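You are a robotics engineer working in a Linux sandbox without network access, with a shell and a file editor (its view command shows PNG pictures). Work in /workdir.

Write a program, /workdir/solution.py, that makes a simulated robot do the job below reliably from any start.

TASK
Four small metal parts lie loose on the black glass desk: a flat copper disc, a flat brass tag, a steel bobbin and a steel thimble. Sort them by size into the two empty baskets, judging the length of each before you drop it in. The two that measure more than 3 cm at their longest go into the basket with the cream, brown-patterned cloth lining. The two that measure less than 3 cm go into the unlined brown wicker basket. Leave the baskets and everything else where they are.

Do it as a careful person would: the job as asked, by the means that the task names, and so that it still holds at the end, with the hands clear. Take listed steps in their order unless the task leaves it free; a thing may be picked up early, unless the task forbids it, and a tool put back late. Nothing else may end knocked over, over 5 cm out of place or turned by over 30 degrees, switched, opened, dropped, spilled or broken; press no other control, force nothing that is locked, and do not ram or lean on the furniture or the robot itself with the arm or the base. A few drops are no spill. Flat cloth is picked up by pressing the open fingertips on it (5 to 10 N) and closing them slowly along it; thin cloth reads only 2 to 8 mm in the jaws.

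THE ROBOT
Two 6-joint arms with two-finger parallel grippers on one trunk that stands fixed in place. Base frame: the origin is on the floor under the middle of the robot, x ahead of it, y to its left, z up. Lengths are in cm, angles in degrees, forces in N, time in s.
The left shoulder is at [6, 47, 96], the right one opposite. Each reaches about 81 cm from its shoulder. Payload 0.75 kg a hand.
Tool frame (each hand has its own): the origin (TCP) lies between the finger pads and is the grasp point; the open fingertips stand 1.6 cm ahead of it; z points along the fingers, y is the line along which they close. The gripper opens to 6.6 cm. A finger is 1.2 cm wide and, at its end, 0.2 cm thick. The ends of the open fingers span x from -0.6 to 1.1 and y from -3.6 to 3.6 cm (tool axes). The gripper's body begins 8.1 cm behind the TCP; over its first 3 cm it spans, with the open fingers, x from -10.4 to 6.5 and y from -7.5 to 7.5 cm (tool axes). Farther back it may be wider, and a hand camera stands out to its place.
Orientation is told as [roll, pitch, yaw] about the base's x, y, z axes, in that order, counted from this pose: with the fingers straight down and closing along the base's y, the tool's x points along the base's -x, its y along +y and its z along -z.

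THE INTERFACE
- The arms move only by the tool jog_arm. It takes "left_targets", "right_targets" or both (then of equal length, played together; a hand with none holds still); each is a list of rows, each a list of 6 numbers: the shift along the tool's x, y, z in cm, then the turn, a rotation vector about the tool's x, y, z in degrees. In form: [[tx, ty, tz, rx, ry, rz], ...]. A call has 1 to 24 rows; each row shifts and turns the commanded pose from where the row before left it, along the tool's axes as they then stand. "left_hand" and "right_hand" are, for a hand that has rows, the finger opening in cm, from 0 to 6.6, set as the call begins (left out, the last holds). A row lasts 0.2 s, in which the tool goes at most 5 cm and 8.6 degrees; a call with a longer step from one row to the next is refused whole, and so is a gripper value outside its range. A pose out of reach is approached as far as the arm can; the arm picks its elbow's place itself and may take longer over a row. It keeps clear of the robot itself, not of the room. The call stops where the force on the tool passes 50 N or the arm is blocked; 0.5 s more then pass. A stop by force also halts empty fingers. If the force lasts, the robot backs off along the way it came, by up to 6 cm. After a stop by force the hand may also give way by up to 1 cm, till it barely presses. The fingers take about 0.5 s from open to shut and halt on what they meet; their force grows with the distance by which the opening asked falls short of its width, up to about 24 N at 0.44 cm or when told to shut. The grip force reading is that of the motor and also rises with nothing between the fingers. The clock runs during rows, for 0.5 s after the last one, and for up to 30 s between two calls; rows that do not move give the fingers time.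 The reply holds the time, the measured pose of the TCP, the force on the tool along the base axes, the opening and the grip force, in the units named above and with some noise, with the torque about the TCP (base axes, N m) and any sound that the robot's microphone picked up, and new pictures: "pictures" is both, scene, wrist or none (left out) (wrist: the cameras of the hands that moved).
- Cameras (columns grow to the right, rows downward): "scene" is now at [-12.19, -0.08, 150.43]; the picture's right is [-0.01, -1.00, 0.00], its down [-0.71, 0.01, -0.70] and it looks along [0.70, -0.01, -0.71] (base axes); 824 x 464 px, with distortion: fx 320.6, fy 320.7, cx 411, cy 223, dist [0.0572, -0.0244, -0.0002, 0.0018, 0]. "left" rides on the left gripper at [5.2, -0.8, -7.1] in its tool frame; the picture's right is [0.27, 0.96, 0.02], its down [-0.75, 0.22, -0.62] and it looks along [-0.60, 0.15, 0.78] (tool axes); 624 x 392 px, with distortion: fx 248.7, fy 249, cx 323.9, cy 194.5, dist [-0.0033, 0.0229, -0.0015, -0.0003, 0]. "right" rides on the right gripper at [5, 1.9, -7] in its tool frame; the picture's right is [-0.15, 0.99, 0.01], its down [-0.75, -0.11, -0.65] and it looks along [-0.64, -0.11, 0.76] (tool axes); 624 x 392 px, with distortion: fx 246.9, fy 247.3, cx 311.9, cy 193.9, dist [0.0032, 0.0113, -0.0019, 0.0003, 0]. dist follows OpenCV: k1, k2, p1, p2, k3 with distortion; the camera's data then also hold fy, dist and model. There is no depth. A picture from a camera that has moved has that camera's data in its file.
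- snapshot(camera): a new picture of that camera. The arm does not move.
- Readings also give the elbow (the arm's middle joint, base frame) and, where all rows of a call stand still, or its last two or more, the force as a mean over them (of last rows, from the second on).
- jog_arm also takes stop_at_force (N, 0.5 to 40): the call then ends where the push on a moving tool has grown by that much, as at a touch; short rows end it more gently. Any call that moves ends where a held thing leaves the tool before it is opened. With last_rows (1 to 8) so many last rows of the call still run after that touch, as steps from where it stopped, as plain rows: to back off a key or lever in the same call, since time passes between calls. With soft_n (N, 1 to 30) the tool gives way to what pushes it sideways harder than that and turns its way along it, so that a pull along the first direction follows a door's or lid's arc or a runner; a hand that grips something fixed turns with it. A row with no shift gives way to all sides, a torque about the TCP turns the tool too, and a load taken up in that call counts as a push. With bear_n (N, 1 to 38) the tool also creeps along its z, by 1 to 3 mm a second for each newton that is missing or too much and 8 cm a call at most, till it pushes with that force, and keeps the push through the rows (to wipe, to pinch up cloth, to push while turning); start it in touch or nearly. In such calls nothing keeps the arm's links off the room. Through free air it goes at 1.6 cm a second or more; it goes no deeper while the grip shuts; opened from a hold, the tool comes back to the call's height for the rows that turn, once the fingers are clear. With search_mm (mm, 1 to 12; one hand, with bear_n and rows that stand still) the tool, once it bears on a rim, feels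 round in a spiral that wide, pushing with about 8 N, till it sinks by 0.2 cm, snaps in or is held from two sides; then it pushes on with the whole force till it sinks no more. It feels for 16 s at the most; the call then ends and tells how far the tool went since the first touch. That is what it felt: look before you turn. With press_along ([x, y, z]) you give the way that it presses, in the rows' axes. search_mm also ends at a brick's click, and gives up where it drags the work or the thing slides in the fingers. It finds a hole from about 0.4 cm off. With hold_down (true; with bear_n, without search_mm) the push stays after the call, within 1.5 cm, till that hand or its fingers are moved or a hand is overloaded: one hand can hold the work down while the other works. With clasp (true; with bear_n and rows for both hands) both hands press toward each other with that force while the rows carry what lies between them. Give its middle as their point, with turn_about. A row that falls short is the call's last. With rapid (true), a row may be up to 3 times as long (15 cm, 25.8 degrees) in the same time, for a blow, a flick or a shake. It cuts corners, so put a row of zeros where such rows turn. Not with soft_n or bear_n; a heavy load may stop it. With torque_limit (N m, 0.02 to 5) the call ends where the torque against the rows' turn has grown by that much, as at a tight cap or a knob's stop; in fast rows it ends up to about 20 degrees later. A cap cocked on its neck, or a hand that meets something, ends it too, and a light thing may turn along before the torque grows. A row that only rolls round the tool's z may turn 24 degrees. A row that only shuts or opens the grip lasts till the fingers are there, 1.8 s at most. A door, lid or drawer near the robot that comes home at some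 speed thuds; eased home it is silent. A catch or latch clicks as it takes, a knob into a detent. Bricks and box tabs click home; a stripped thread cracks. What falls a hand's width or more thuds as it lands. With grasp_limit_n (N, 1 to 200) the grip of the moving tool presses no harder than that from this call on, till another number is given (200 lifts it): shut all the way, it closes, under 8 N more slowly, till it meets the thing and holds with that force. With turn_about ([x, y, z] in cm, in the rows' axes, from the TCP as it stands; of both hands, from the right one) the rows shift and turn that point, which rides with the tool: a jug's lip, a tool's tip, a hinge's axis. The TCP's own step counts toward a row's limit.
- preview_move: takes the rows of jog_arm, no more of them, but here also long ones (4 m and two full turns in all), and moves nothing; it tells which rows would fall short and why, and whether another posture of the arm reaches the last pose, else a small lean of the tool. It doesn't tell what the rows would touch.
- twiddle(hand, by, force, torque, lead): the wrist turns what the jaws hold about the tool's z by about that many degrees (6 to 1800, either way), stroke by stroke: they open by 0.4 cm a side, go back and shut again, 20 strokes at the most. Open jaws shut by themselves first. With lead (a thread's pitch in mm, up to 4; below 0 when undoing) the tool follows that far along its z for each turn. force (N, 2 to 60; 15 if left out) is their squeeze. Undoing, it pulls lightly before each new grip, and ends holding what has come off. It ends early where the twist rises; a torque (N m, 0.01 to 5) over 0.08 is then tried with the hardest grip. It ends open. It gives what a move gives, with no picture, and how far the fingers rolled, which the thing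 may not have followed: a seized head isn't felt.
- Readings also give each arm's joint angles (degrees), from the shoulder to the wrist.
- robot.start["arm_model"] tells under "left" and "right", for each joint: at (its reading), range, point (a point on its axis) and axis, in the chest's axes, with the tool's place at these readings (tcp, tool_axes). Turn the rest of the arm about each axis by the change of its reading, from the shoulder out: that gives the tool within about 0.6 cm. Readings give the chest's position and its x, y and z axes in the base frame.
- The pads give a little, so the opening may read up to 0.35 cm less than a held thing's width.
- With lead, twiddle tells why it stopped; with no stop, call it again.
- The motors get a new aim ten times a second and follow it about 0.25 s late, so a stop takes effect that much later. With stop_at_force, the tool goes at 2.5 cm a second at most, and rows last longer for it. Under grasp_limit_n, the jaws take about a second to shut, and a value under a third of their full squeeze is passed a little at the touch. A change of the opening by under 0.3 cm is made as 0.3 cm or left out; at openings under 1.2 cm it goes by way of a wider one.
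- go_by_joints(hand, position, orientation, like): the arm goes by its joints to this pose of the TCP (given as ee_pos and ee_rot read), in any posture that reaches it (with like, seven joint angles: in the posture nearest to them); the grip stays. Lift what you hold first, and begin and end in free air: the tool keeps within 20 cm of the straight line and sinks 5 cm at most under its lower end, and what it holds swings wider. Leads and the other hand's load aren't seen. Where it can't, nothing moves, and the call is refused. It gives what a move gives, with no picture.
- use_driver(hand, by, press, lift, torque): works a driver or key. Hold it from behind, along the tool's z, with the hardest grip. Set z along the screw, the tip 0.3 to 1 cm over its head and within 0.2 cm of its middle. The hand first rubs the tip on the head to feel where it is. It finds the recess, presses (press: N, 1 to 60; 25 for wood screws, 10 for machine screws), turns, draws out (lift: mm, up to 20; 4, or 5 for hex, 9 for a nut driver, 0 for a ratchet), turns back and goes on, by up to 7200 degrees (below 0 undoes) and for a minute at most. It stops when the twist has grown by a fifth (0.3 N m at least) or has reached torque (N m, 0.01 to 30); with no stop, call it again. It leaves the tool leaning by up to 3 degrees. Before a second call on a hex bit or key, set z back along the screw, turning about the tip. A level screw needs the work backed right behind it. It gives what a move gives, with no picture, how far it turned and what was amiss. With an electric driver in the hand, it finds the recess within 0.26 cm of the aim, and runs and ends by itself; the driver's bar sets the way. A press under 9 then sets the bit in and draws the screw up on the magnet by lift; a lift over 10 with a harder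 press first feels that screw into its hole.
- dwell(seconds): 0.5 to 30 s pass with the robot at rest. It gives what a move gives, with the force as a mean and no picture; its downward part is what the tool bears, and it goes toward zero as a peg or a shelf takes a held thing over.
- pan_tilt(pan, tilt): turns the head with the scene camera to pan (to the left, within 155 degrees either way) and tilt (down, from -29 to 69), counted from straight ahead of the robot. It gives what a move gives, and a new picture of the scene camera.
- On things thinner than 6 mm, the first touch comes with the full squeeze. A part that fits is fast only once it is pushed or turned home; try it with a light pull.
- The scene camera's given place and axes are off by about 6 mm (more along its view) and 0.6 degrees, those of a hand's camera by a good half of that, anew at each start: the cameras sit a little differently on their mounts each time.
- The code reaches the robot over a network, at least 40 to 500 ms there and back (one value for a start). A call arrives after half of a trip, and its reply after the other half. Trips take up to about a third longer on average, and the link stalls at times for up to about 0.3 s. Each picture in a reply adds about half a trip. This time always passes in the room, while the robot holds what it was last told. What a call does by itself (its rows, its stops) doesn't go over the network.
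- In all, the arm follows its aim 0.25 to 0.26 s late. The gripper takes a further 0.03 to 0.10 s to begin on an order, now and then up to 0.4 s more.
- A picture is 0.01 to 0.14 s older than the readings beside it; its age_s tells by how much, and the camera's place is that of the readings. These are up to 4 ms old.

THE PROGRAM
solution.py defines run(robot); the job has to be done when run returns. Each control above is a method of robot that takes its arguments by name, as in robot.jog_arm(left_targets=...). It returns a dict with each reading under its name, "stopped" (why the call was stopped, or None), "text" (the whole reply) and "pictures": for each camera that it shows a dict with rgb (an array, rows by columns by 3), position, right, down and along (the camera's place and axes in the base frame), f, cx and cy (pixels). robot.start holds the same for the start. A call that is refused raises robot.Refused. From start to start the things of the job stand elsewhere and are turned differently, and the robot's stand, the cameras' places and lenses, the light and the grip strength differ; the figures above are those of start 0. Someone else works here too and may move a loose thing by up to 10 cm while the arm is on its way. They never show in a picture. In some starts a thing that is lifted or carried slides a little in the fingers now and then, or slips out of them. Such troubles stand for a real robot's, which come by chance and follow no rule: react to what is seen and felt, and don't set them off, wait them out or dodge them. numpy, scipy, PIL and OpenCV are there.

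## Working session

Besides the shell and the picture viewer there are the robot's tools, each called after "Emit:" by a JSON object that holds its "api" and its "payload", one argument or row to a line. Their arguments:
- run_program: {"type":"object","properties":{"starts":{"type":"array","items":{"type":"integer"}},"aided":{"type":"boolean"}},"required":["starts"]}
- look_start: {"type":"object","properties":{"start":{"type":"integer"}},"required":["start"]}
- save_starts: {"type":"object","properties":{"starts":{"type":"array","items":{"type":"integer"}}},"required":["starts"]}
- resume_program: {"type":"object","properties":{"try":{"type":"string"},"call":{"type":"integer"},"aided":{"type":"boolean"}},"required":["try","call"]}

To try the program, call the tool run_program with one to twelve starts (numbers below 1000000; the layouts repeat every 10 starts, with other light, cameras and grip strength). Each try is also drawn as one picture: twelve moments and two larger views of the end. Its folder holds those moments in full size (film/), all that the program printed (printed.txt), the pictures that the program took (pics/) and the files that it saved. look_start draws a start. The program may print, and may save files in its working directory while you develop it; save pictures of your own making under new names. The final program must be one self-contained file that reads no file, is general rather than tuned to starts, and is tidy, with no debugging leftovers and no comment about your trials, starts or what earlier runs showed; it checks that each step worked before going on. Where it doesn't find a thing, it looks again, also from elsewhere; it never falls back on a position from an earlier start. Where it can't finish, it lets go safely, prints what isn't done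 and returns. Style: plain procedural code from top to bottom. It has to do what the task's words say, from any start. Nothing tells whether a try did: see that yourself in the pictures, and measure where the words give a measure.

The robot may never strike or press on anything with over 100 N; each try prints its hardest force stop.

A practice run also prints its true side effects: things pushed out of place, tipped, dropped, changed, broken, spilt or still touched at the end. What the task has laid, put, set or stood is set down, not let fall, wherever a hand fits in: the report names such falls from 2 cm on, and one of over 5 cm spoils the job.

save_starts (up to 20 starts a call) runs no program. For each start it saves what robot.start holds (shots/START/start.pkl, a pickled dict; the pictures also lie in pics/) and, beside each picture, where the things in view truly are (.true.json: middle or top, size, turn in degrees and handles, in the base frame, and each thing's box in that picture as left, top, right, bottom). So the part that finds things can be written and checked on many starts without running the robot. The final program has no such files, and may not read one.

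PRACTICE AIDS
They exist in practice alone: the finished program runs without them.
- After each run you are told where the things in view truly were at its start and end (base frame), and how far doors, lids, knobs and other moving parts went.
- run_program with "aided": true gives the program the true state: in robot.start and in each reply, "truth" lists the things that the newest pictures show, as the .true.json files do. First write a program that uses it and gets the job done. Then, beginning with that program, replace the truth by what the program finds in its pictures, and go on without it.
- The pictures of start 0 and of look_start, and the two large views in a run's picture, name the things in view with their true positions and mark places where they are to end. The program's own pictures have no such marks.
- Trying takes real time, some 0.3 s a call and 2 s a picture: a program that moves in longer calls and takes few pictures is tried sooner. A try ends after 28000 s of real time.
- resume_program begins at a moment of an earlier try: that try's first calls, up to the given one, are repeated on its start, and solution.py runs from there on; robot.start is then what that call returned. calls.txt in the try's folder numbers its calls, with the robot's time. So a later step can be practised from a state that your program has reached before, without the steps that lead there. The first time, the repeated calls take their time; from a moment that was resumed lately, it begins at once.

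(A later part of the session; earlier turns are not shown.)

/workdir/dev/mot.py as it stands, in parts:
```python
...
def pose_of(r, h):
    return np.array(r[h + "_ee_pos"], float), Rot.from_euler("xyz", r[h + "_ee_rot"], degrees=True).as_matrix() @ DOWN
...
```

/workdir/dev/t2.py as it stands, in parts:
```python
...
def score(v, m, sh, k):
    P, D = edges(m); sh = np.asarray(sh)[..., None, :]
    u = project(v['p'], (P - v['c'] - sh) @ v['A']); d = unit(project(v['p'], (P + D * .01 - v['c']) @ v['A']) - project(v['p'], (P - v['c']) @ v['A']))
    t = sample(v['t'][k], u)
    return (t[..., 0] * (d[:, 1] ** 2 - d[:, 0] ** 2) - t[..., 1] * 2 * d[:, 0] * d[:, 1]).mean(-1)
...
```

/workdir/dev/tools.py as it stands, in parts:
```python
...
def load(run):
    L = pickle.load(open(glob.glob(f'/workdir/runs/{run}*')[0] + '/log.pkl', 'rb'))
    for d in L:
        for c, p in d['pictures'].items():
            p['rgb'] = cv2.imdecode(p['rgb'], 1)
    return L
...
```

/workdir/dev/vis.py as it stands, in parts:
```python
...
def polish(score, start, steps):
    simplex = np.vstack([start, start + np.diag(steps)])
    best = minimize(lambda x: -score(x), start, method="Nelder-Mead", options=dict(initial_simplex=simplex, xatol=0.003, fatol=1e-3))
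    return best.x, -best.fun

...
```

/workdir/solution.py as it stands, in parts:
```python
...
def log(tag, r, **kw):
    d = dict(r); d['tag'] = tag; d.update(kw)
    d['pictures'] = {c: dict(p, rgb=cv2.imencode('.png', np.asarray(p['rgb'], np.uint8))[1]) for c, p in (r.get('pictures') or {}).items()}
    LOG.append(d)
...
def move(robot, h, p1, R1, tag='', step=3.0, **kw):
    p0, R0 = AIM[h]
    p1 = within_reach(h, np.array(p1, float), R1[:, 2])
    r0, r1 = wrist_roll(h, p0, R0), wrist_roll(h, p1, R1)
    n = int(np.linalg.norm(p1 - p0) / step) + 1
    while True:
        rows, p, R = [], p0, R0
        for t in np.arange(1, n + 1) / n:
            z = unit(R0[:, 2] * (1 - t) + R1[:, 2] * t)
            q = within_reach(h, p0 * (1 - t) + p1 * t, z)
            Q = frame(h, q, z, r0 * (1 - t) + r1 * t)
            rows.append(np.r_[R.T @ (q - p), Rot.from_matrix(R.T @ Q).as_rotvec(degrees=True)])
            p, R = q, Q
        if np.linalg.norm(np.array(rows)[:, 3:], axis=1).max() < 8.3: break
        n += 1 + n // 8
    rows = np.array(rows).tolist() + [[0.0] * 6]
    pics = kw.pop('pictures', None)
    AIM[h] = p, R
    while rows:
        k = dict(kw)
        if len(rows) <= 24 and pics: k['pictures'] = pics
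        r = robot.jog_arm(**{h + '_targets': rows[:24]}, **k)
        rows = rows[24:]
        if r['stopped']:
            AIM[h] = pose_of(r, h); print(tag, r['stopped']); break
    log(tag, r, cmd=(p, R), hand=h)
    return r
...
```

View /workdir/dev/a.png

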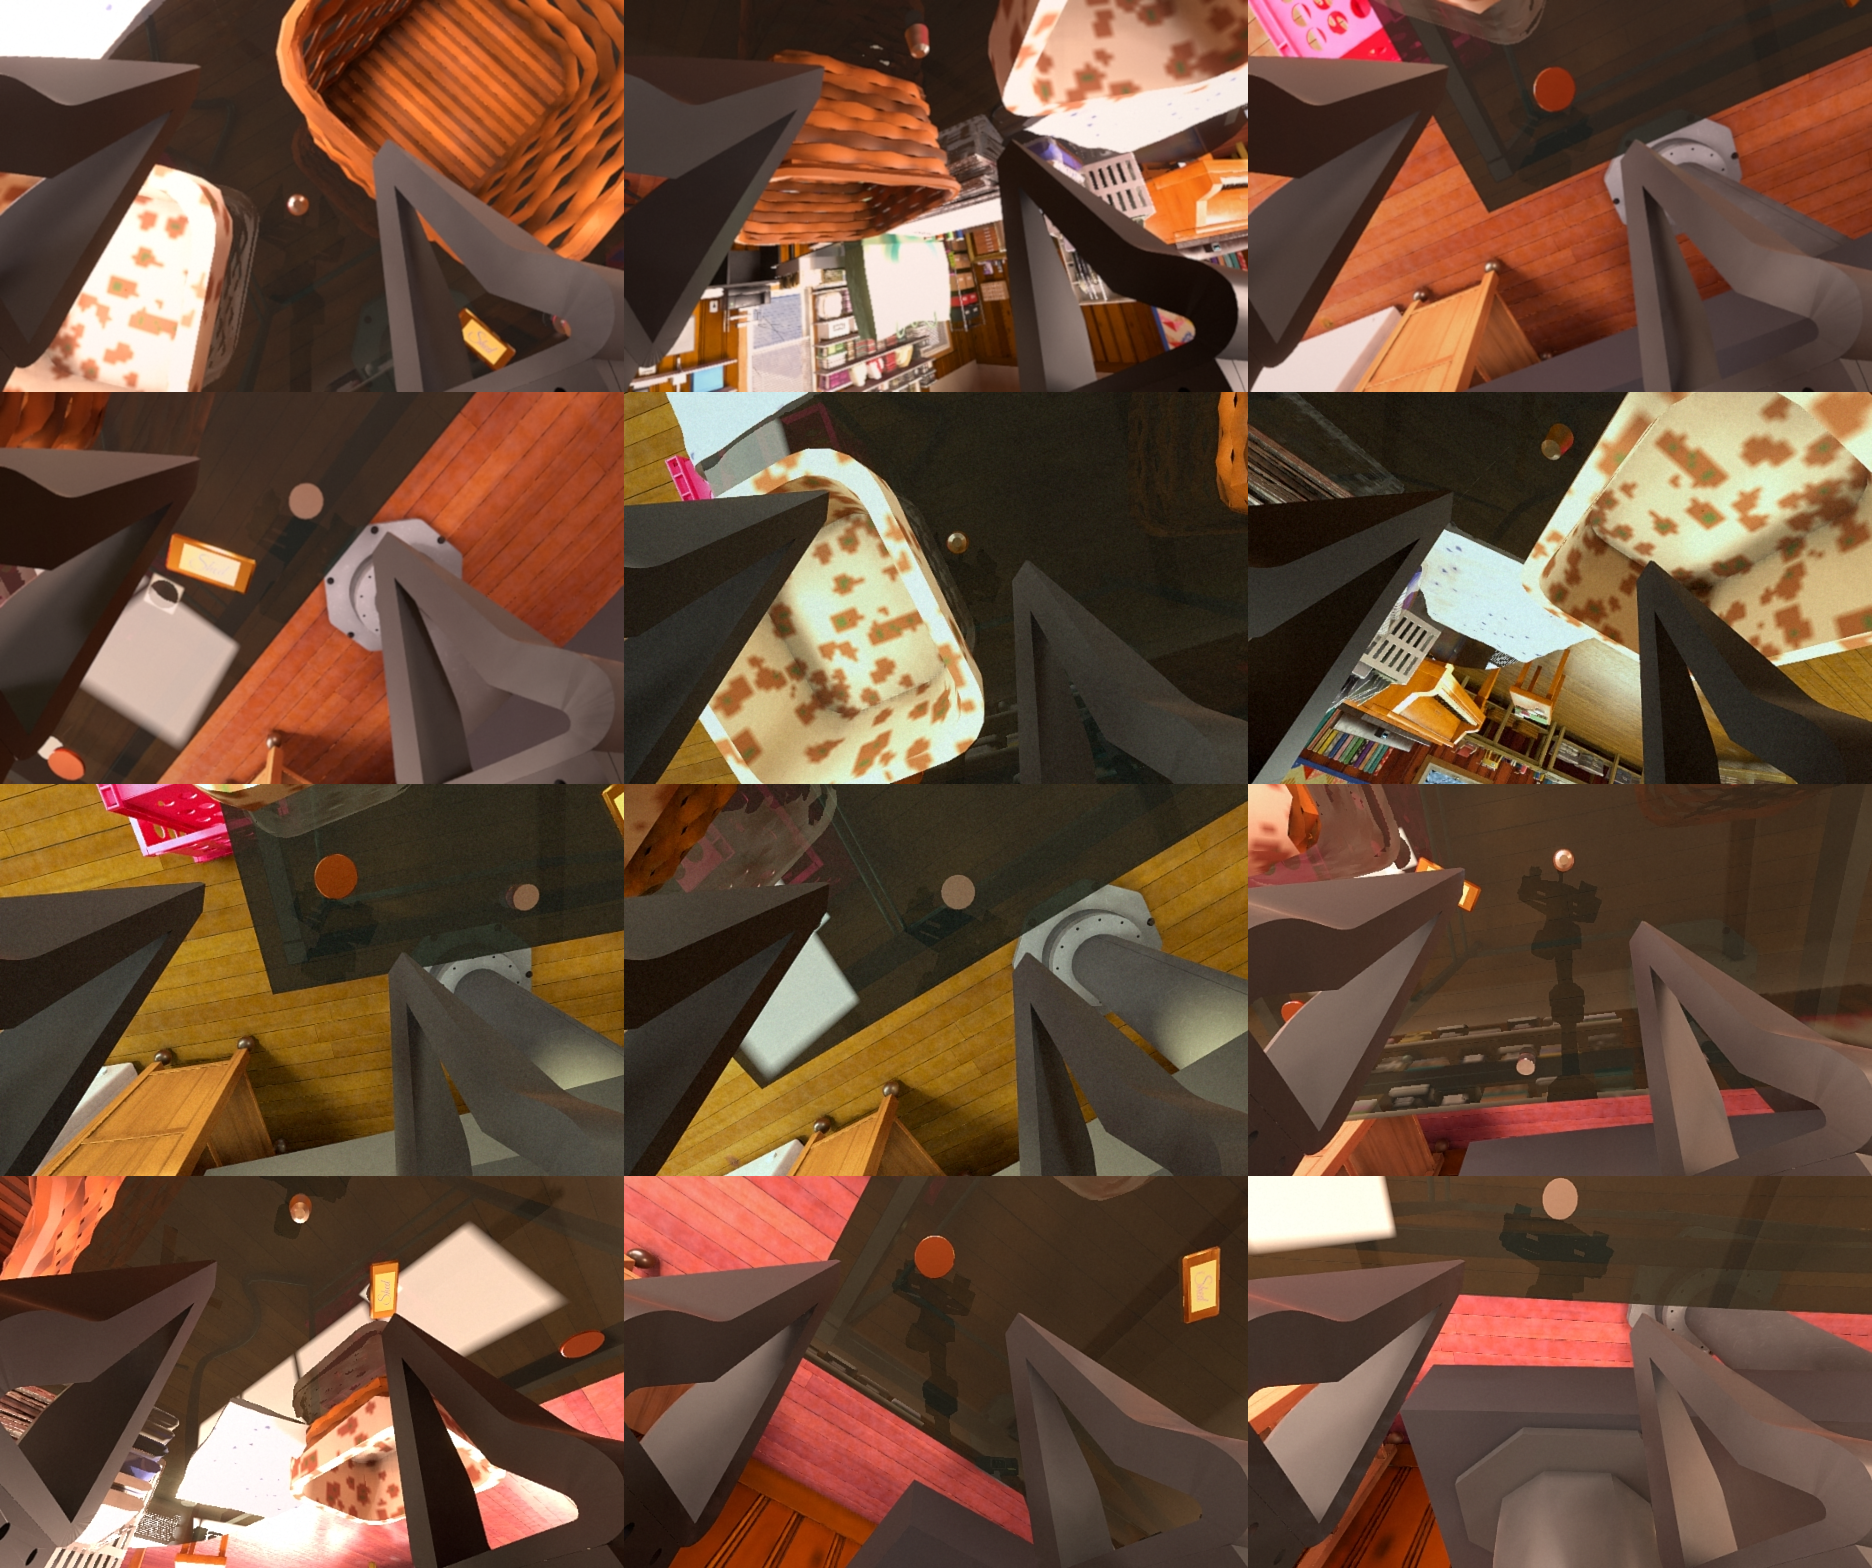

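```bash
cd /workdir/dev && cat > t7.py <<'E'
from tools import *
exec(open('mot.py').read())
np.set_printoptions(linewidth=200,suppress=True,precision=2)
L=load('005_start26')
m=L[0]['arm_model']['left']
for k in m: print(k,np.array(m[k]).tolist())
print([k for k in L[1].keys()])
print(L[1]['text'][:1200])
for s in (26,23):
  for d in load('005_start%d'%s):
    if d['tag']=='view':
        p,R=pose_of(d,d['hand']); q,Q=d['cmd']
        print(d['hand'],d['part'][:5],p-q,Rot.from_matrix(Q.T@R).as_rotvec(degrees=True),np.array(d[d['hand']+'_joint angles']).round())
E
python t7.py; ls ../runs/004_start3; cat ../runs/004_start3/printed.txt | head -40
```

```text
at [35.27, -21.06, 0.0, 80.65, 0.11, 120.86, 35.19]
range [[-175.0, 175.0], [-104.0, 70.0], [0.0, 0.0], [2.0, 178.0], [-175.0, 175.0], [-105.0, 126.0], [-175.0, 175.0]]
point [[6.0, 47.0, -4.81], [6.0, 47.0, 0.0], [6.0, 47.0, 0.0], [1.74, 50.02, 30.14], [15.82, 40.06, 40.26], [22.86, 35.08, 45.32], [22.78, 35.11, 34.85]]
axis [[0.0, 0.0, -1.0], [0.5774, 0.8164, 0.0], [0.0, 0.0, 0.0], [0.5774, 0.8164, 0.0], [-0.7041, 0.498, -0.5062], [0.5783, 0.8159, -0.0017], [0.0074, -0.0032, 1.0]]
slides [False, False, False, False, False, False, False]
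tcp [22.72, 35.14, 25.35]
tool_axes [[-1.0, 0.0016, 0.0066], [0.0016, 1.0, 0.0031], [-0.0066, 0.0032, -1.0]]
['stopped', 'text', 'time_s', 'left_ee_pos', 'left_ee_rot', 'left_force', 'left_torque', 'left_gripper_width', 'left_finger_force', 'left_joint angles', 'left_elbow', 'right_ee_pos', 'right_ee_rot', 'right_force', 'right_torque', 'right_gripper_width', 'right_finger_force', 'right_joint angles', 'right_elbow', "left joints allow a turn about the tool's z of", 'chest position', 'chest axes', 'head pan, tilt', 'truth', 'pictures', 'tag', 'cmd', 'hand']
time_s: 2.5
left_ee_pos: [22.72, 63.71, 114.62]
left_ee_rot: [-0.6, 1.1, 45.0]
left_force: [-7.0, -7.8, -8.9]
left_torque: [-0.35, 0.33, 0.0]
left_gripper_width: 6.6
left_finger_force: 0.1
left_joint angles: [-45.5, -20.2, 0.0, 94.0, 0.6, 107.3, -0.4]
left_elbow: [2.72, 43.6, 126.21]
right_ee_pos: [30.01, -47.03, 115.75]
right_ee_rot: [-0.2, 0.5, 0.2]
right_force: [-2.3, -1.0, -0.9]
right_torque: [0.08, 0.06, 0.06]
right_gripper_width: 6.6
right_finger_force: 0.1
right_joint angles: [0.1, -19.3, 0.0, 90.9, -0.2, 108.9, -0.2]
right_elbow: [1.72, -47.0, 126.29]
left joints allow a turn about the tool's z of: [170.0, -170.0]
chest position: [-0.0, 0.01, 95.99]
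chest axes: [[1.0, 0.0, 0.0], [0.0, 1.0, 0.0], [0.0, 0.0, 1.0]]
head pan, tilt: [33.4, 35.9]
left coppe [-0.05 -0.11  0.02] [-0.51 -0.19 -0.35] [-37.  -0.   0. 112.   1.  46. 158.]
left coppe [ 0.02 -0.1   0.12] [-0.38 -0.2  -0.44] [-37.   5.   0. 118.   1.  34. 158.]
left coppe [-0.24 -0.17 -0.39] [ 0.3   0.7  -0.49] [-36.  17.   0.  86.   1.  77.  29.]
left brass [ 0.05  0.   -1.06] [-0.98 -1.49 -0.27] [ -7.   5.   0. 107.   1.  47. 158.]
left brass [0.01 0.   0.32] [-0.11  0.2  -0.41] [ -7.   8.   0. 114.   1.  35. 158.]
left brass [-0.17  0.01 -0.23] [-0.4   0.7  -0.26] [-6. 21.  0. 80.  1. 80. 88.]
left steel [ 0.25 -0.02 -0.02] [-0.56 -0.26  0.04] [ -6. -33.   0. 139.   1.  63. 157.]
left steel [ 0.18 -0.02  0.46] [-0.24  0.33 -0.1 ] [ -6. -28.   0. 148.   1.  47. 157.]
left steel [-0.22 -0.07 -0.08] [ 0.4  -0.1  -0.39] [ -4. -18.   0. 127.   0.  71. -28.]
left thimb [-0.49  0.09 -0.21] [-0.62 -0.49 -0.31] [  7.   3.   0. 108.   1.  46. 158.]
left thimb [-0.28 -0.23 -0.13] [-0.49  0.03 -0.19] [  1.   4.   0. 107.   4.  46. 150.]
left thimb [-0.13  0.08 -0.12] [ 0.1   0.3  -0.23] [ 8. 21.  0. 80.  0. 80. 34.]
left coppe [-0.53  0.03  0.12] [-0.31 -0.26 -0.1 ] [ 18.  -2.   0. 113.   1.  46. 158.]
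left coppe [ 0.04 -0.16  0.75] [ 0.12  0.66 -0.05] [ 18.   0.   0. 114.   1.  42. 158.]
left coppe [-0.11  0.06  0.15] [ 0.    0.4  -0.19] [ 19.  16.   0.  86.   0.  78. 118.]
left brass [-0.2   0.17 -0.1 ] [ 0.06 -0.44  0.02] [ 43.  18.   0.  86.   0.  53. 159.]
left brass [ 0.15 -0.14  0.62] [0.38 0.47 0.07] [ 43.  22.   0.  92.   0.  42. 159.]
left brass [0.12 0.2  0.12] [ 0.1  -0.2  -0.34] [44. 42.  0. 44. -0. 94. 59.]
left steel [ 0.05 -0.13 -0.83] [-0.42 -1.27  0.61] [ 38.   4.   0. 108.   1.  47. 158.]
left steel [ 0.15 -0.16  0.73] [0.17 0.71 0.32] [ 38.   7.   0. 115.   1.  34. 157.]
left steel [-0.05  0.32  0.15] [-0.   -0.2  -0.36] [39. 19.  0. 81. -0. 80. 53.]
left thimb [-0.29 -0.1   0.02] [-0.38 -0.48  0.26] [ 24.  43.   0.  47.   1.  58. 159.]
left thimb [-0.08 -0.1  -0.03] [-0.23 -0.14 -0.08] [ 20.  44.   0.  45.   3.  58. 154.]
left thimb [ 0.23 -0.02 -1.94] [-0.86  1.66 -0.39] [25. 36.  0. 61.  0. 61. 36.]
calls.txt
film
film.png
log.pkl
pics
printed.txt
solution.py
park left t 3.8 cmd [ 23.  64. 115.] err [-0.23  0.06 -0.16] rot [-1.1 -0.5 -0.2] F [-6.9, -8.0, -12.4] w 6.6 None
park right t 8.8 cmd [ 23. -64. 115.] err [-0.18 -0.31 -0.46] rot [ 1.6 -0.  -0. ] F [-6.2, 7.9, -11.6] w 6.6 None
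view left t 14.0 cmd [44.65 33.71 95.4 ] err [-0.35  0.46 -0.09] rot [-0.4  0.4  0.5] F [-14.7, 6.0, -2.3] w 6.6 None
view left t 15.5 cmd [47.49 32.73 87.4 ] err [-0.27  0.29  0.16] rot [-0.3  0.5  0.4] F [-14.9, 6.7, 1.5] w 6.6 None
view left t 16.7 cmd [47.49 32.73 82.4 ] err [0.41 0.02 0.69] rot [-0.7 -0.8  0.2] F [4.2, -1.3, 6.6] w 5.61 None
down 0.6 -> 2.69 left t 17.8 cmd [47.49 32.73 81.  ] err [0.4  0.04 0.7 ] rot [-0.7 -0.7  0.2] F [3.8, -0.6, 6.1] w 5.61 None
down 0.2 -> 1.30 left t 18.9 cmd [47.49 32.73 80.6 ] err [0.41 0.03 0.72] rot [-0.7 -0.7  0.2] F [4.5, -0.8, 6.4] w 5.61 None
down -0.2 -> 0.92 left t 19.9 cmd [47.49 32.73 80.2 ] err [0.38 0.03 0.69] rot [-0.7 -0.7  0.2] F [4.7, -1.3, 5.9] w 5.61 None
down -0.6 -> 0.49 left t 20.9 cmd [47.49 32.73 79.8 ] err [0.36 0.02 0.68] rot [-0.6 -0.6  0.1] F [0.8, 1.2, 7.9] w 5.61 None
down -1.0 -> 0.08 left t 21.9 cmd [47.49 32.73 79.4 ] err [0.39 0.01 1.05] rot [-0.7 -0.7 -0.2] F [-8.1, 4.4, 16.5] w 5.58 None
down -1.4 -> 0.05 left t 23.0 cmd [47.49 32.73 79.  ] err [0.39 0.01 1.45] rot [-0.7 -0.7 -0.2] F [-6.3, 3.8, 21.1] w 5.58 None
down -1.8 -> 0.05 left t 24.0 cmd [47.49 32.73 78.6 ] err [0.43 0.02 1.84] rot [-0.7 -0.8 -0.6] F [-3.1, 4.0, 29.3] w 5.58 None
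down -2.2 -> 0.04 left t 25.0 cmd [47.49 32.73 78.2 ] err [0.46 0.01 2.23] rot [-0.7 -0.9 -0.9] F [-6.9, 5.7, 35.2] w 5.58 None
touch left t 26.1 cmd [47.49 32.73 78.2 ] err [0.46 0.01 2.23] rot [-0.7 -0.9 -0.9] F [-5.7, 4.9, 35.8] w 5.58 None
shut left t 27.4 cmd [47.49 32.73 78.2 ] err [ 0.11 -1.    2.19] rot [-1.5 -0.9 -1.2] F [-11.1, -0.8, 34.7] w 3.37 None
lift left t 29.4 cmd [44.65 33.71 95.4 ] err [ 0.21 -0.1  -1.25] rot [0.3 1.9 0.1] F [0.5, 2.2, -10.0] w 3.37 None
over left t 31.5 cmd [60.02 31.51 94.4 ] err [-0.17 -0.21 -0.09] rot [-0.2  0.3 -0.3] F [-33.2, 8.9, -8.3] w 3.37 None
in left t 33.7 cmd [61.95 30.96 82.4 ] err [-0.36 -0.22 -0.08] rot [-0.2  0.8  0. ] F [26.5, -7.8, -0.2] w 0.0 stopped in row 6 (left hand): the held thing left the tool; the commanded pose is now the measured one
open left t 35.3 cmd [61.95 30.96 82.4 ] err [-0.42 -0.22 -0.06] rot [-0.1  1.1  0. ] F [2.0, -1.9, -1.7] w 5.0 None
 126.29]
left joints allow a turn about the tool's z of: [170.0, -170.0]
chest position: [0.01, -0.01, 96.0]
chest axes: [[1.0, 0.0, 0.0], [0.0, 1.0, 0.0], [0.0, 0.0, 1.0]]
head pan, tilt: [5.0, 45.0]
out left t 37.1 cmd [60.02 31.51 94.4 ] err [-0.34 -0.22 -1.26] rot [ 0.3  2.3 -0.1] F [-3.9, 0.9, -9.9] w 5.0 None
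view left t 39.8 cmd [42.84 11.08 95.4 ] err [-0.05 -0.16 -0.66] rot [ 1.2  0.8 -0.1] F [0.3, 0.9, -6.8] w 6.6 None
view left t 41.3 cmd [44.99  8.97 87.4 ] err [-0.45  0.12  1.28] rot [ 0.2 -0.2 -0.1] F [-16.5, 17.8, -0.7] w 6.6 None
view left t 42.6 cmd [44.99  8.97 82.4 ] err [-0.11 -0.21  1.56] rot [-0.5 -0.9 -0.2] F [3.8, -3.8, 6.2] w 5.61 None
down 0.6 -> 3.56 left t 43.7 cmd [44.99  8.97 81.  ] err [-0.19 -0.1   1.47] rot [-0.4 -0.8 -0.2] F [1.7, -1.9, 4.3] w 5.61 None
down 0.2 -> 2.07 left t 44.7 cmd [44.99  8.97 80.6 ] err [-0.15 -0.17  1.54] rot [-0.5 -0.9 -0.2] F [2.1, -4.0, 6.1] w 5.61 None
down -0.2 -> 1.74 left t 45.8 cmd [44.99  8.97 80.2 ] err [-0.19 -0.12  1.4 ] rot [-0.2 -0.6 -0.2] F [-6.7, 4.2, 4.3] w 5.61 None
down -0.6 -> 1.20 left t 46.8 cmd [44.99  8.97 79.8 ] err [-0.17 -0.17  1.47] rot [-0.3 -0.7 -0.2] F [-3.3, 2.4, 4.6] w 5.61 None
down -1.0 -> 0.87 left t 47.8 cmd [44.99  8.97 79.4 ] err [-0.07 -0.23  1.54] rot [-0.4 -0.8 -0.2] F [1.6, -2.5, 4.6] w 5.61 None
down -1.4 -> 0.54 left t 48.9 cmd [44.99  8.97 79.  ] err [-0.11 -0.19  1.5 ] rot [-0.3 -0.7 -0.2] F [-4.1, 2.6, 6.4] w 5.58 None
down -1.8 -> 0.10 left t 49.9 cmd [44.99  8.97 78.6 ] err [-0.05 -0.26  1.89] rot [-0.4 -0.8 -0.4] F [2.2, -2.5, 9.4] w 5.54 None
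down -2.2 -> 0.09 left t 50.9 cmd [44.99  8.97 78.2 ] err [-0.04 -0.28  2.29] rot [-0.5 -0.9 -0.4] F [-6.8, 7.5, 12.6] w 5.51 None
touch left t 51.9 cmd [44.99  8.97 78.2 ] err [-0.04 -0.28  2.29] rot [-0.5 -0.9 -0.4] F [-7.6, 7.4, 12.9] w 5.51 None
shut left t 53.2 cmd [44.99  8.97 78.2 ] err [ 0.07 -0.42  2.27] rot [-0.8 -1.2 -0.2] F [-15.2, 12.9, 10.8] w 2.48 None
lift left t 55.3 cmd [42.84 11.08 95.4 ] err [-0.3   0.06 -1.13] rot [ 1.6  1.3 -0.2] F [-2.5, 1.2, -10.1] w 2.48 None
over left t 58.3 cmd [60.02 31.51 94.4 ] err [-0.21 -0.3   1.1 ] rot [-0.2 -0.   0.2] F [24.2, -8.6, 6.2] w 0.0 stopped in row 10 (left hand): the held thing left the tool; the commanded pose is now the measured one
```

```bash
mkdir -p /workdir/dev/old && cd /workdir/dev && cat > main.py <<'E'
"""Sort four small metal parts by their measured length into two baskets.

The head camera finds the baskets and suggests where parts lie. A hand camera then measures each
part from above, and the same pictures reveal the errors of that arm's joint readings. A part that
lies out of reach of the hand that serves its basket is first set down where both hands reach it.
Lengths are in cm and angles in radians. A pose is a TCP position p and a matrix R of tool axes.
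"""
from types import SimpleNamespace

import cv2
import numpy as np
from scipy.optimize import differential_evolution, least_squares, minimize
from scipy.spatial.transform import Rotation

LENGTH_LIMIT = 3.0
PARTS_PER_BASKET = 2
BASKETS = {
    "lined": SimpleNamespace(half=np.array([10.6, 9.1]), height=8.6, corner=4.3, rim=1.5),
    "wicker": SimpleNamespace(half=np.array([12.1, 9.6]), height=11.6, corner=4.0, rim=1.3),
}
USUAL_DESK_HEIGHT = 78.0  # a first guess, refined by the hand cameras and by touch
TRAVEL_HEIGHT = 19.0  # of the TCP over the desk, clear of both baskets

DEGREE = np.pi / 180
UP = np.array([0.0, 0.0, 1.0])
FINGERS_DOWN = np.diag([-1.0, 1.0, -1.0])
SHOULDERS = {"left": np.array([6.0, 47.0, 96.0]), "right": np.array([6.0, -47.0, 96.0])}
UPPER_ARM, FOREARM, WRIST_TO_TCP = 30.6, 30.0, 20.0
PLANNED_REACH, FULL_REACH = 59.0, 60.1  # from the shoulder to the wrist
JOINT_ERRORS = np.array([1, 1, 1.5, 3, 3, 3]) * DEGREE  # usual size, from the shoulder outwards

# The hand in tool axes. FINGER: z, least x, greatest x, thickness. HAND_BOXES: x, y and z ranges.
FINGER = np.array([[-6.5, -2.2, 2.7, 2.8], [-5.0, -2.1, 2.6, 2.3], [-3.6, -2.0, 1.9, 1.8],
                   [-2.3, -1.55, 1.6, 1.5], [-1.0, -1.1, 1.35, 1.1], [0.3, -0.6, 1.07, 0.7],
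                   [1.6, -0.1, 0.79, 0.25]])
FINGER_EDGES = np.array([[[0.79, 3.27, 1.6], [-0.1, 3.27, 1.6]],
                         [[-0.1, 3.27, 1.6], [-1.82, 3.76, -3.0]],
                         [[0.79, 3.43, 1.6], [1.56, 3.72, -2.0]]])
HAND_BOXES = np.array([[[-3.2, 2.2], [-7.5, 7.5], [-10.8, -8.1]],
                       [[3.5, 6.6], [-2.8, 2.8], [-10.0, -7.2]],
                       [[-10.8, -3.0], [-2.7, 2.7], [-14.5, -10.4]],
                       [[-3.6, 3.2], [-3.0, 3.0], [-23.0, -11.0]]])


class StepFailed(Exception):
    """A step did not work; the desk has to be looked at again."""


# ---------------------------------------------------------------- geometry

def length(v):
    return np.linalg.norm(v, axis=-1)


def unit(v):
    return v / length(v)[..., None]


def turn2(angle):
    return np.array([[np.cos(angle), np.sin(angle)], [-np.sin(angle), np.cos(angle)]])


def forearm(hand, p, z):
    """The forearm's direction and the wrist's distance from the shoulder, for fingers along z."""
    wrist = p - WRIST_TO_TCP * z - SHOULDERS[hand]
    d = length(wrist)[..., None]
    fold = np.arccos(np.clip((d * d + FOREARM ** 2 - UPPER_ARM ** 2) / (2 * d * FOREARM), -1, 1))
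    slope = np.arcsin(wrist[..., 2:] / d) - fold
    return unit(wrist * [1, 1, 0]) * np.cos(slope) + UP * np.sin(slope), d[..., 0]


def wrist_roll(hand, p, R):
    hinge = np.cross(forearm(hand, p, R[..., 2])[0], R[..., 2])
    return np.arctan2((hinge * R[..., 0]).sum(-1), (hinge * R[..., 1]).sum(-1))


def rolled_axes(hand, p, z, roll):
    hinge = unit(np.cross(forearm(hand, p, z)[0], z))
    y = hinge * np.cos(roll) + np.cross(z, hinge) * np.sin(roll)
    return np.stack([np.cross(y, z), y, z], -1)


def leaning_axes(yaw, pitch, tilt):
    """Tool axes; pitch leans the hand about its closing line, tilt takes that line out of level."""
    angles = np.stack(np.broadcast_arrays(yaw, tilt, pitch), -1)
    return Rotation.from_euler("ZXY", angles).as_matrix() @ FINGERS_DOWN


def within_reach(hand, p, z, reach=PLANNED_REACH):
    """The place p, drawn level towards the shoulder as far as the arm's length demands."""
    wrist = p - WRIST_TO_TCP * z - SHOULDERS[hand]
    excess = length(wrist[..., :2]) - np.sqrt(reach ** 2 - wrist[..., 2] ** 2)
    return p - unit(wrist * [1, 1, 0]) * np.maximum(excess, 0)[..., None]


def corrected(hand, p, R, errors):
    """Where a pose that is read as p, R truly is, if the joints are off by these angles."""
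    z = R[..., 2]
    wrist, along = p - WRIST_TO_TCP * z, forearm(hand, p, z)[0]
    side = unit(np.cross(UP, along))
    joints = [(UP, SHOULDERS[hand]), (side, SHOULDERS[hand]), (side, wrist - FOREARM * along),
              (along, wrist), (unit(np.cross(along, z)), wrist), (z, wrist)]
    turn = sum(error * axis for error, (axis, _) in zip(errors, joints))
    shift = sum(error * np.cross(axis, p - pivot) for error, (axis, pivot) in zip(errors, joints))
    return p + shift, Rotation.from_rotvec(turn).as_matrix() @ R


def fingertips(opening):
    return np.array([(x, side * opening / 2, FINGER[-1, 0]) for x in FINGER[-1, 1:3] for side in (-1, 1)])


def tip_drop(R, opening):
    """How far the lowest corner of the fingertips lies under the TCP."""
    return -(R[..., 2, :] @ fingertips(opening).T).min(-1)


def hand_points(opening):
    """Points along the edges of the fingers and of the hand's body, in tool axes."""
    points = [(x, side * (opening / 2 + thickness), z)
              for z, *ends, thickness in FINGER for x in ends for side in (-1, 0, 1)]
    for box in HAND_BOXES:
        ticks = [np.linspace(low, high, int((high - low) / 2) + 2) for low, high in box]
        grid = np.stack(np.meshgrid(*ticks), -1).reshape(-1, 3)
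        points.extend(grid[(grid[..., None] == box).sum((1, 2)) >= 2])
    return np.array(points)


def rim_distance(basket, xy):
    """Level distance from the outer edge of a basket's rim, negative inside it."""
    shape = BASKETS[basket.kind]
    q = np.abs((xy - basket.xy) @ turn2(basket.yaw).T) - (shape.half - shape.corner) * basket.size
    return corner_distance(q[..., 0], q[..., 1]) - shape.corner * basket.size


def corner_distance(u, v):
    """Signed distance from the quadrant where both u and v are negative."""
    return np.hypot(np.maximum(u, 0), np.maximum(v, 0)) + np.minimum(np.maximum(u, v), 0)


def rim_height(job, basket):
    return job.desk + BASKETS[basket.kind].height * basket.size


def clearance(job, points, others=()):
    """The least gap between a set of points and the baskets' walls or the other parts."""
    xy, z = points[..., :2], points[..., 2]
    gaps = [corner_distance(length(xy - other.xy) - other.length / 2, z - job.desk - 2 * other.middle)
            for other in others]
    for basket in job.baskets.values():
        outside, over = rim_distance(basket, xy), z - rim_height(job, basket)
        inside = -outside - BASKETS[basket.kind].rim + 0.17 * np.minimum(over, 0)
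        gaps.append(corner_distance(np.maximum(outside, inside), over))
    return np.min(gaps, axis=(0, -1))


# ---------------------------------------------------------------- moving

def read_pose(reply, hand):
    turn = Rotation.from_euler("xyz", reply[hand + "_ee_rot"], degrees=True)
    return np.array(reply[hand + "_ee_pos"], float), turn.as_matrix() @ FINGERS_DOWN


def true_pose(job, hand):
    return corrected(hand, *read_pose(job.reply, hand), job.errors[hand])


def opening_of(job, hand):
    return job.reply[hand + "_gripper_width"]


def jog(job, hand, rows, **options):
    try:
        job.reply = job.robot.jog_arm(**{hand + "_targets": np.array(rows).tolist()}, **options)
    except job.robot.Refused as refusal:
        raise StepFailed(str(refusal)) from refusal
    if job.reply["stopped"]:
        job.aims[hand] = read_pose(job.reply, hand)
        raise StepFailed(job.reply["stopped"])


def command(job, hand, goal, axes, step=3.0, pictures="none"):
    """Take the commanded pose straight to a goal, rolling the wrist the way its range allows."""
    start, start_axes = job.aims[hand]
    rolls = wrist_roll(hand, start, start_axes), wrist_roll(hand, goal, axes)
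    count = int(length(goal - start) / step) + 1
    while True:
        rows, poses = [], [job.aims[hand]]
        for t in np.arange(1, count + 1) / count:
            p, R = poses[-1]
            z = unit(start_axes[:, 2] * (1 - t) + axes[:, 2] * t)
            q = within_reach(hand, start * (1 - t) + goal * t, z, FULL_REACH)
            Q = rolled_axes(hand, q, z, rolls[0] * (1 - t) + rolls[1] * t)
            rows.append(np.r_[R.T @ (q - p), Rotation.from_matrix(R.T @ Q).as_rotvec(degrees=True)])
            poses.append((q, Q))
        if length(np.array(rows)[:, 3:]).max() < 8.3 or count > 200:
            break
        count += 1 + count // 8
    for first in range(0, count, 23):
        last = min(first + 23, count)
        jog(job, hand, rows[first:last] + [np.zeros(6)], pictures=pictures if last == count else "none")
        job.aims[hand] = poses[last]


def go(job, hand, p, R, **options):
    """Move to a true pose, give or take the joints' friction."""
    p = within_reach(hand, p, R[:, 2])
    command(job, hand, *corrected(hand, p, R, -job.errors[hand]), **options)


def steer(job, hand, p, R, **options):
    """Move by what is missing to a true pose, which makes up for the joints' friction."""
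    p = within_reach(hand, p, R[:, 2], FULL_REACH - 0.5)
    (now, axes), (aim, aim_axes) = true_pose(job, hand), job.aims[hand]
    command(job, hand, aim + p - now, aim_axes @ axes.T @ R, step=1.5, **options)


def set_opening(job, hand, opening):
    jog(job, hand, np.zeros((3, 6)), **{hand + "_hand": float(np.clip(opening, 0, 6.6))})
    return opening_of(job, hand)


def travelling(job, p):
    return np.r_[p[:2], job.desk + TRAVEL_HEIGHT]


def rise(job, hand, height=TRAVEL_HEIGHT):
    """Go straight up until the TCP is this high over the desk."""
    p, R = true_pose(job, hand)
    missing = job.desk + height - p[2]
    if missing > 2.5:
        go(job, hand, p + UP * missing / 2, R, step=1.2)
        go(job, hand, p + UP * missing, R, step=2.0)


def park(job, hand):
    """Raise the hand and put it beside its shoulder, out of the head camera's way."""
    p = SHOULDERS[hand] + [17, 17 * np.sign(SHOULDERS[hand][1]), 19]
    if length(job.aims[hand][0] - p) > 2:
        rise(job, hand)
        command(job, hand, p, rolled_axes(hand, p, -UP, 0.0), step=4.5)


def touch_down(job, hand, p, R):
    """Lower the hand to the pose p, R and on in short steps until it stalls; tell how high over p."""
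    steer(job, hand, p + UP * 2.8, R)
    steer(job, hand, p + UP * 1.2, R)
    stalls = 0
    while True:
        before, axes = true_pose(job, hand)
        sideways = 0.6 * (p - before)[:2] * (before[2] - p[2] > 0.4 and not stalls)
        steer(job, hand, before + np.r_[sideways, -0.3], axes)
        z = true_pose(job, hand)[0][2]
        stalls = stalls + 1 if before[2] - z < 0.1 else 0
        if stalls >= (1 if z - p[2] < 0.25 else 2):
            return z - p[2]
        if z < p[2] - 2.0 or job.aims[hand][0][2] < p[2] - 5.0:
            raise StepFailed("the fingers did not meet the desk")


# ---------------------------------------------------------------- pictures

def view_of(picture):
    return SimpleNamespace(
        rgb=np.asarray(picture["rgb"], np.float32), position=np.array(picture["position"], float),
        axes=np.array([picture["right"], picture["down"], picture["along"]], float).T,
        focus=np.array([picture["f"], picture.get("fy", picture["f"])]),
        centre=np.array([picture["cx"], picture["cy"]]), distortion=picture.get("dist", [0] * 5))


def hand_view(job, hand, reply):
    """A hand camera's picture, placed by the present estimate of its mount and of the joint errors."""
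    view = view_of(reply["pictures"][hand])
    view.hand, view.opening, view.reading = hand, reply[hand + "_gripper_width"], read_pose(reply, hand)
    p, view.tool = corrected(hand, *view.reading, job.errors[hand])
    view.position = p + view.tool @ job.mounts[hand]
    view.axes = view.tool @ view.reading[1].T @ view.axes
    return view


def project(view, points):
    """Pixel places of points; far outside the picture for those that the lens cannot see."""
    c = (points - view.position) @ view.axes
    depth = np.maximum(c[..., 2], 0.5 * length(c))
    x, y = c[..., 0] / depth, c[..., 1] / depth
    k1, k2, p1, p2, k3 = view.distortion
    r = x * x + y * y
    gain = 1 + r * (k1 + r * (k2 + r * k3))
    bent = np.stack([x * gain + 2 * p1 * x * y + p2 * (r + 2 * x * x),
                     y * gain + 2 * p2 * x * y + p1 * (r + 2 * y * y)], -1)
    return np.where((c[..., 2] < depth)[..., None], -1000.0, view.centre + view.focus * bent)


def sample(image, pixels):
    flat = pixels.reshape(-1, pixels.shape[-2], 2).astype(np.float32)
    return cv2.remap(image, flat, None, cv2.INTER_LINEAR).reshape(pixels.shape[:-1] + image.shape[2:])


def blurred(image, sigma):
    return cv2.GaussianBlur(image, (0, 0), sigma)


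def level_grid(low, high, z, per_cm):
    x, y = np.meshgrid(np.arange(low[0], high[0], 1 / per_cm), np.arange(low[1], high[1], 1 / per_cm))
    return np.dstack([x, y, np.full_like(x, z)])


def shifted(image, by):
    return sample(image, level_grid((0, 0), image.shape[1::-1], 0, 1)[..., :2] + by)


def maximise(score, start, steps):
    simplex = np.vstack([start, start + np.diag(steps)])
    best = minimize(lambda x: -score(x), start, method="Nelder-Mead",
                    options=dict(initial_simplex=simplex, xatol=0.003, fatol=0.001))
    return best.x, -best.fun


def edge_directions(rgb, sigma):
    """For each pixel, the direction of the edge there as a vector of twice its angle."""
    image = blurred(np.sqrt(rgb + 4), sigma) * sigma / 8
    gx, gy = cv2.Sobel(image, -1, 1, 0), cv2.Sobel(image, -1, 0, 1)
    peak = cv2.dilate((gx * gx + gy * gy).sum(-1), np.ones((int(4 * sigma + 1),) * 2, np.uint8)) + 0.01
    return np.dstack([(gy * gy - gx * gx).sum(-1) / peak, -2 * (gx * gy).sum(-1) / peak])


def camera_mount(hand, reply):
    """The hand camera's place in tool axes, from where it sees the edges of its open fingers."""
    p, R = read_pose(reply, hand)
    view = view_of(reply["pictures"][hand])
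    view.position, view.axes = R.T @ (view.position - p), R.T @ view.axes
    edges = np.vstack([FINGER_EDGES, FINGER_EDGES * [1, -1, 1]])
    points = np.linspace(edges[:, 0], edges[:, 1], 12)
    dx, dy = unit(project(view, points[2:]) - project(view, points[:-2])).reshape(-1, 2).T
    wanted, points = np.c_[dx * dx - dy * dy, 2 * dx * dy], points[1:-1].reshape(-1, 3)
    coarse, fine = edge_directions(view.rgb, 2.5), edge_directions(view.rgb, 1.2)

    def agreement(shift, image=fine):
        return (sample(image, project(view, points - shift[..., None, :])) * wanted).sum(-1).mean(-1)

    shifts = np.mgrid[-0.9:0.91:0.1, -0.9:0.91:0.1, -1.8:1.81:0.2].reshape(3, -1).T @ view.axes.T
    shift, quality = maximise(agreement, shifts[agreement(shifts, coarse).argmax()], [0.08] * 3)
    return view.position + shift * (quality > 0.45)


def in_sight(job, view, points):
    """Which points lie in a hand camera's picture and not behind its fingers."""
    pixels = project(view, points)
    seen = ((pixels > 2) & (pixels < np.array(view.rgb.shape[1::-1]) - 3)).all(-1)
    rays, camera = (points - view.position) @ view.tool, job.mounts[view.hand]
    for z in np.arange(1.7, -6.5, -0.4):
        least, greatest, thickness = (np.interp(z, FINGER[:, 0], column) for column in FINGER.T[1:])
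        at = camera + rays * (z - camera[2]) / np.maximum(rays[..., 2:], 0.01)
        depth = np.abs(at[..., 1]) - view.opening / 2
        seen &= ((at[..., 0] < least - 0.1) | (at[..., 0] > greatest + 0.1)
                 | (depth < -0.1) | (depth > thickness + 0.1))
    return seen


def basket_gap(job, view, points):
    """How closely the lines of sight to points on the desk pass a basket; negative behind one."""
    gaps = []
    for basket in job.baskets.values():
        at_rim = (rim_height(job, basket) - job.desk) / (view.position[2] - job.desk)
        for share in np.linspace(0, 1, 5):
            passing = points + (view.position - points) * at_rim * share
            gaps.append(rim_distance(basket, passing[..., :2]) + 2.0 * (1 - share))
    return np.min(gaps, axis=0)


# ---------------------------------------------------------------- finding the baskets

def rim_line(kind, yaw, size, count):
    """Points along the middle of a rim, about the basket's centre, and their outward normals."""
    shape = BASKETS[kind]
    angles = (np.arange(count) + 0.5) * 2 * np.pi / count
    around = np.c_[np.cos(angles), np.sin(angles)]
    around = around / np.abs(around).max(1, keepdims=True) * shape.half
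    core = np.clip(around, shape.corner - shape.half, shape.half - shape.corner)
    normals = unit(around - core)
    return size * (core + normals * (shape.corner - shape.rim / 2)) @ turn2(yaw), normals @ turn2(yaw)


def has_colour_of(kind, rgb):
    red, green, blue = np.moveaxis(rgb, -1, 0)
    if kind == "lined":
        return (red > 90) & (red > green - 15) & (green > blue - 15) & (blue > 0.22 * red)
    return (red > 1.25 * green) & (red > 1.8 * blue) & (blue < 60)


def rim_likeness(inner, top, outer, facing):
    """A rim is brighter than the wall under it, which shows outside where the wall faces the camera."""
    inner, outer = np.sqrt(top) - np.sqrt(inner), np.sqrt(top) - np.sqrt(outer)
    far = 0.7 * np.tanh(inner.mean(-1)) + 0.3 * np.tanh(np.abs(outer).mean(-1))
    near = 0.7 * np.tanh(outer.mean(-1)) + 0.3 * np.tanh(inner.mean(-1))
    return far + (near - far) * np.clip(0.5 + 2 * facing, 0, 1)


def rim_quality(job, view, basket):
    line, normals = rim_line(basket.kind, basket.yaw, basket.size, 120)
    across = basket.xy + line + normals * np.array([-1.3, 0, 1.3])[:, None, None]
    pixels = project(view, np.dstack([across, np.full((3, 120), rim_height(job, basket) - 0.3)]))
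    facing = (unit(view.position[:2] - across[1]) * normals).sum(-1)
    return rim_likeness(*sample(view.rgb, pixels), facing).mean()


def find_basket(job, view, kind, low, high):
    """The best match for a basket's rim between two corners of the head camera's view."""
    grid = level_grid(low, high, job.desk + BASKETS[kind].height, 2)
    plan = sample(blurred(view.rgb, 0.7), project(view, grid))
    coloured = np.minimum(cv2.blur(has_colour_of(kind, plan).astype(np.float32), (27, 27)) / 0.8, 1)
    to_camera = unit(view.position[:2] - grid[..., :2] + 1e-6)
    likeness = [np.pad(rim_likeness(shifted(plan, -3 * n), plan, shifted(plan, 3 * n), to_camera @ n), 40)
                for n in (turn2(k * np.pi / 8)[0] for k in range(16))]
    rows, columns = coloured.shape
    guesses = []
    for size in (0.92, 0.96, 1.0, 1.04, 1.08):
        for yaw in np.arange(0, 180, 4) * DEGREE:
            line, normals = rim_line(kind, yaw, size, 60)
            headings = np.round(np.arctan2(normals[:, 1], normals[:, 0]) * 8 / np.pi).astype(int) % 16
            votes = coloured * sum(likeness[k][j:j + rows, i:i + columns]
                                   for k, (i, j) in zip(headings, np.round(2 * line + 40).astype(int)))
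            guesses.append((votes.max(), *grid.reshape(-1, 3)[votes.argmax(), :2], yaw, size))

    def basket_at(x, quality=0.0):
        return SimpleNamespace(kind=kind, xy=x[:2], yaw=x[2], size=x[3], quality=quality)

    fits = [maximise(lambda x: rim_quality(job, view, basket_at(x)), np.array(guess[1:]), [0.3, 0.3, 0.03, 0.02])
            for guess in sorted(guesses)[-4:]]
    return basket_at(*max(fits, key=lambda fit: fit[1]))


def locate_baskets(job):
    """Find both baskets with the head camera, turning the head if need be; give its view."""
    pan, tilt = job.robot.start["head pan, tilt"]
    for aside, lower in ((0, 0), (0, 10), (25, 0), (-25, 0), (55, 0), (-55, 0)):
        reply = job.robot.pan_tilt(pan=pan + aside, tilt=min(tilt + lower, 69))
        view = view_of(reply["pictures"]["scene"])
        found = {kind: find_basket(job, view, kind, (20, -105), (105, 105)) for kind in BASKETS}
        apart = length(found["lined"].xy - found["wicker"].xy) > 16
        if apart and min(basket.quality for basket in found.values()) > 0.65:
            job.head_baskets, job.baskets = found, dict(found)
            return view
    raise StepFailed("the two baskets were not found")


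def baskets_moved(job):
    """Follow the baskets in the head picture of the last reply; tell whether one has been moved."""
    view, moved = view_of(job.reply["pictures"]["scene"]), False
    for kind, known in job.head_baskets.items():
        found = find_basket(job, view, kind, known.xy - 27, known.xy + 27)
        if 1.0 < length(found.xy - known.xy) < 14 and found.quality > rim_quality(job, view, known) + 0.2:
            job.head_baskets[kind] = job.baskets[kind] = found
            moved = True
    return moved


def refine_baskets(job, hand, replies):
    """Shift the baskets from where the head camera puts them to where this hand sees their rims."""
    shifts = np.mgrid[-3.6:3.61:0.15, -3.6:3.61:0.15].reshape(2, -1).T
    for kind, known in job.head_baskets.items():
        line, normals = rim_line(kind, known.yaw, known.size, 90)
        across = known.xy + line + normals * np.array([-1.3, 0, 1.3])[:, None, None]
        points = np.dstack([across, np.full((3, 90), rim_height(job, known) - 0.3)])
        points = points[:, None] + np.pad(shifts, ((0, 0), (0, 1)))[:, None]
        votes = -1.0 * length(shifts) ** 2
        for reply in replies:
            view = hand_view(job, hand, reply)
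            facing = (unit(view.position[:2] - across[1]) * normals).sum(-1)
            usable = in_sight(job, view, points[1]) & (unit(view.position - points[1])[..., 2] > 0.6)
            likeness = rim_likeness(*sample(blurred(view.rgb, 4), project(view, points)), facing)
            votes += ((likeness - 0.4) * usable).sum(-1)
        job.baskets[kind] = SimpleNamespace(**{**vars(known), "xy": known.xy + shifts[votes.argmax()]})


# ---------------------------------------------------------------- finding and measuring the parts

def survey_desk(job, view):
    """From the head camera: specks that may be parts, clearest first, and places on the glass."""
    grid = level_grid((24, -105), (85, 105), job.desk + 0.4, 4)
    pixels = project(view, grid)
    plan = blurred(sample(view.rgb, pixels), 1.6)
    shown = (sample(np.ones(view.rgb.shape[:2], np.float32), pixels) > 0.9) & (basket_gap(job, view, grid) > 0.3)
    ground = cv2.medianBlur(plan.round().astype(np.uint8), 33).astype(np.float32)
    glass = shown & (np.ptp(ground, axis=-1) < 28 + 0.2 * ground.max(-1))
    shade = np.log(plan + 15)
    contrasts = [length(shade - shifted(shade, 13.6 * turn2(k * np.pi / 8)[0])) for k in range(16)]
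    clarity = np.minimum(np.sort(contrasts, axis=0)[1], length(shade - np.log(ground + 15)))
    clarity = blurred(clarity * shown * np.where(glass, 1, 0.3), 1.6)
    xy = grid[..., :2]
    middle = np.mean([basket.xy for basket in job.baskets.values()], axis=0)
    near = (length(xy - middle) < 55) & (np.min([length(xy - s[:2]) for s in SHOULDERS.values()], axis=0) < 80)
    peaks = near & (clarity > 0.3) & (clarity == cv2.dilate(clarity, np.ones((17, 17), np.uint8)))
    order = np.argsort(-clarity[peaks])
    margin = cv2.distanceTransform(np.pad(glass, 1).astype(np.uint8), cv2.DIST_L2, 5)[1:-1, 1:-1] / 4
    spaced = (slice(None, None, 6),) * 2
    places = (glass & near)[spaced]
    return SimpleNamespace(specks=xy[peaks][order], clarity=clarity[peaks][order], middle=middle,
                           places=xy[spaced][places], margins=margin[spaced][places])


def outlines(job, view, centre, half):
    """Bright convex shapes of a small part's size in a hand picture, laid out on the desk."""
    per_cm, z = 16, job.desk + 0.6
    grid = level_grid(centre - half, centre + half, z, per_cm)
    bright = np.log(blurred(sample(view.rgb.max(-1), project(view, grid)), 1.0) + 10)
    found = []
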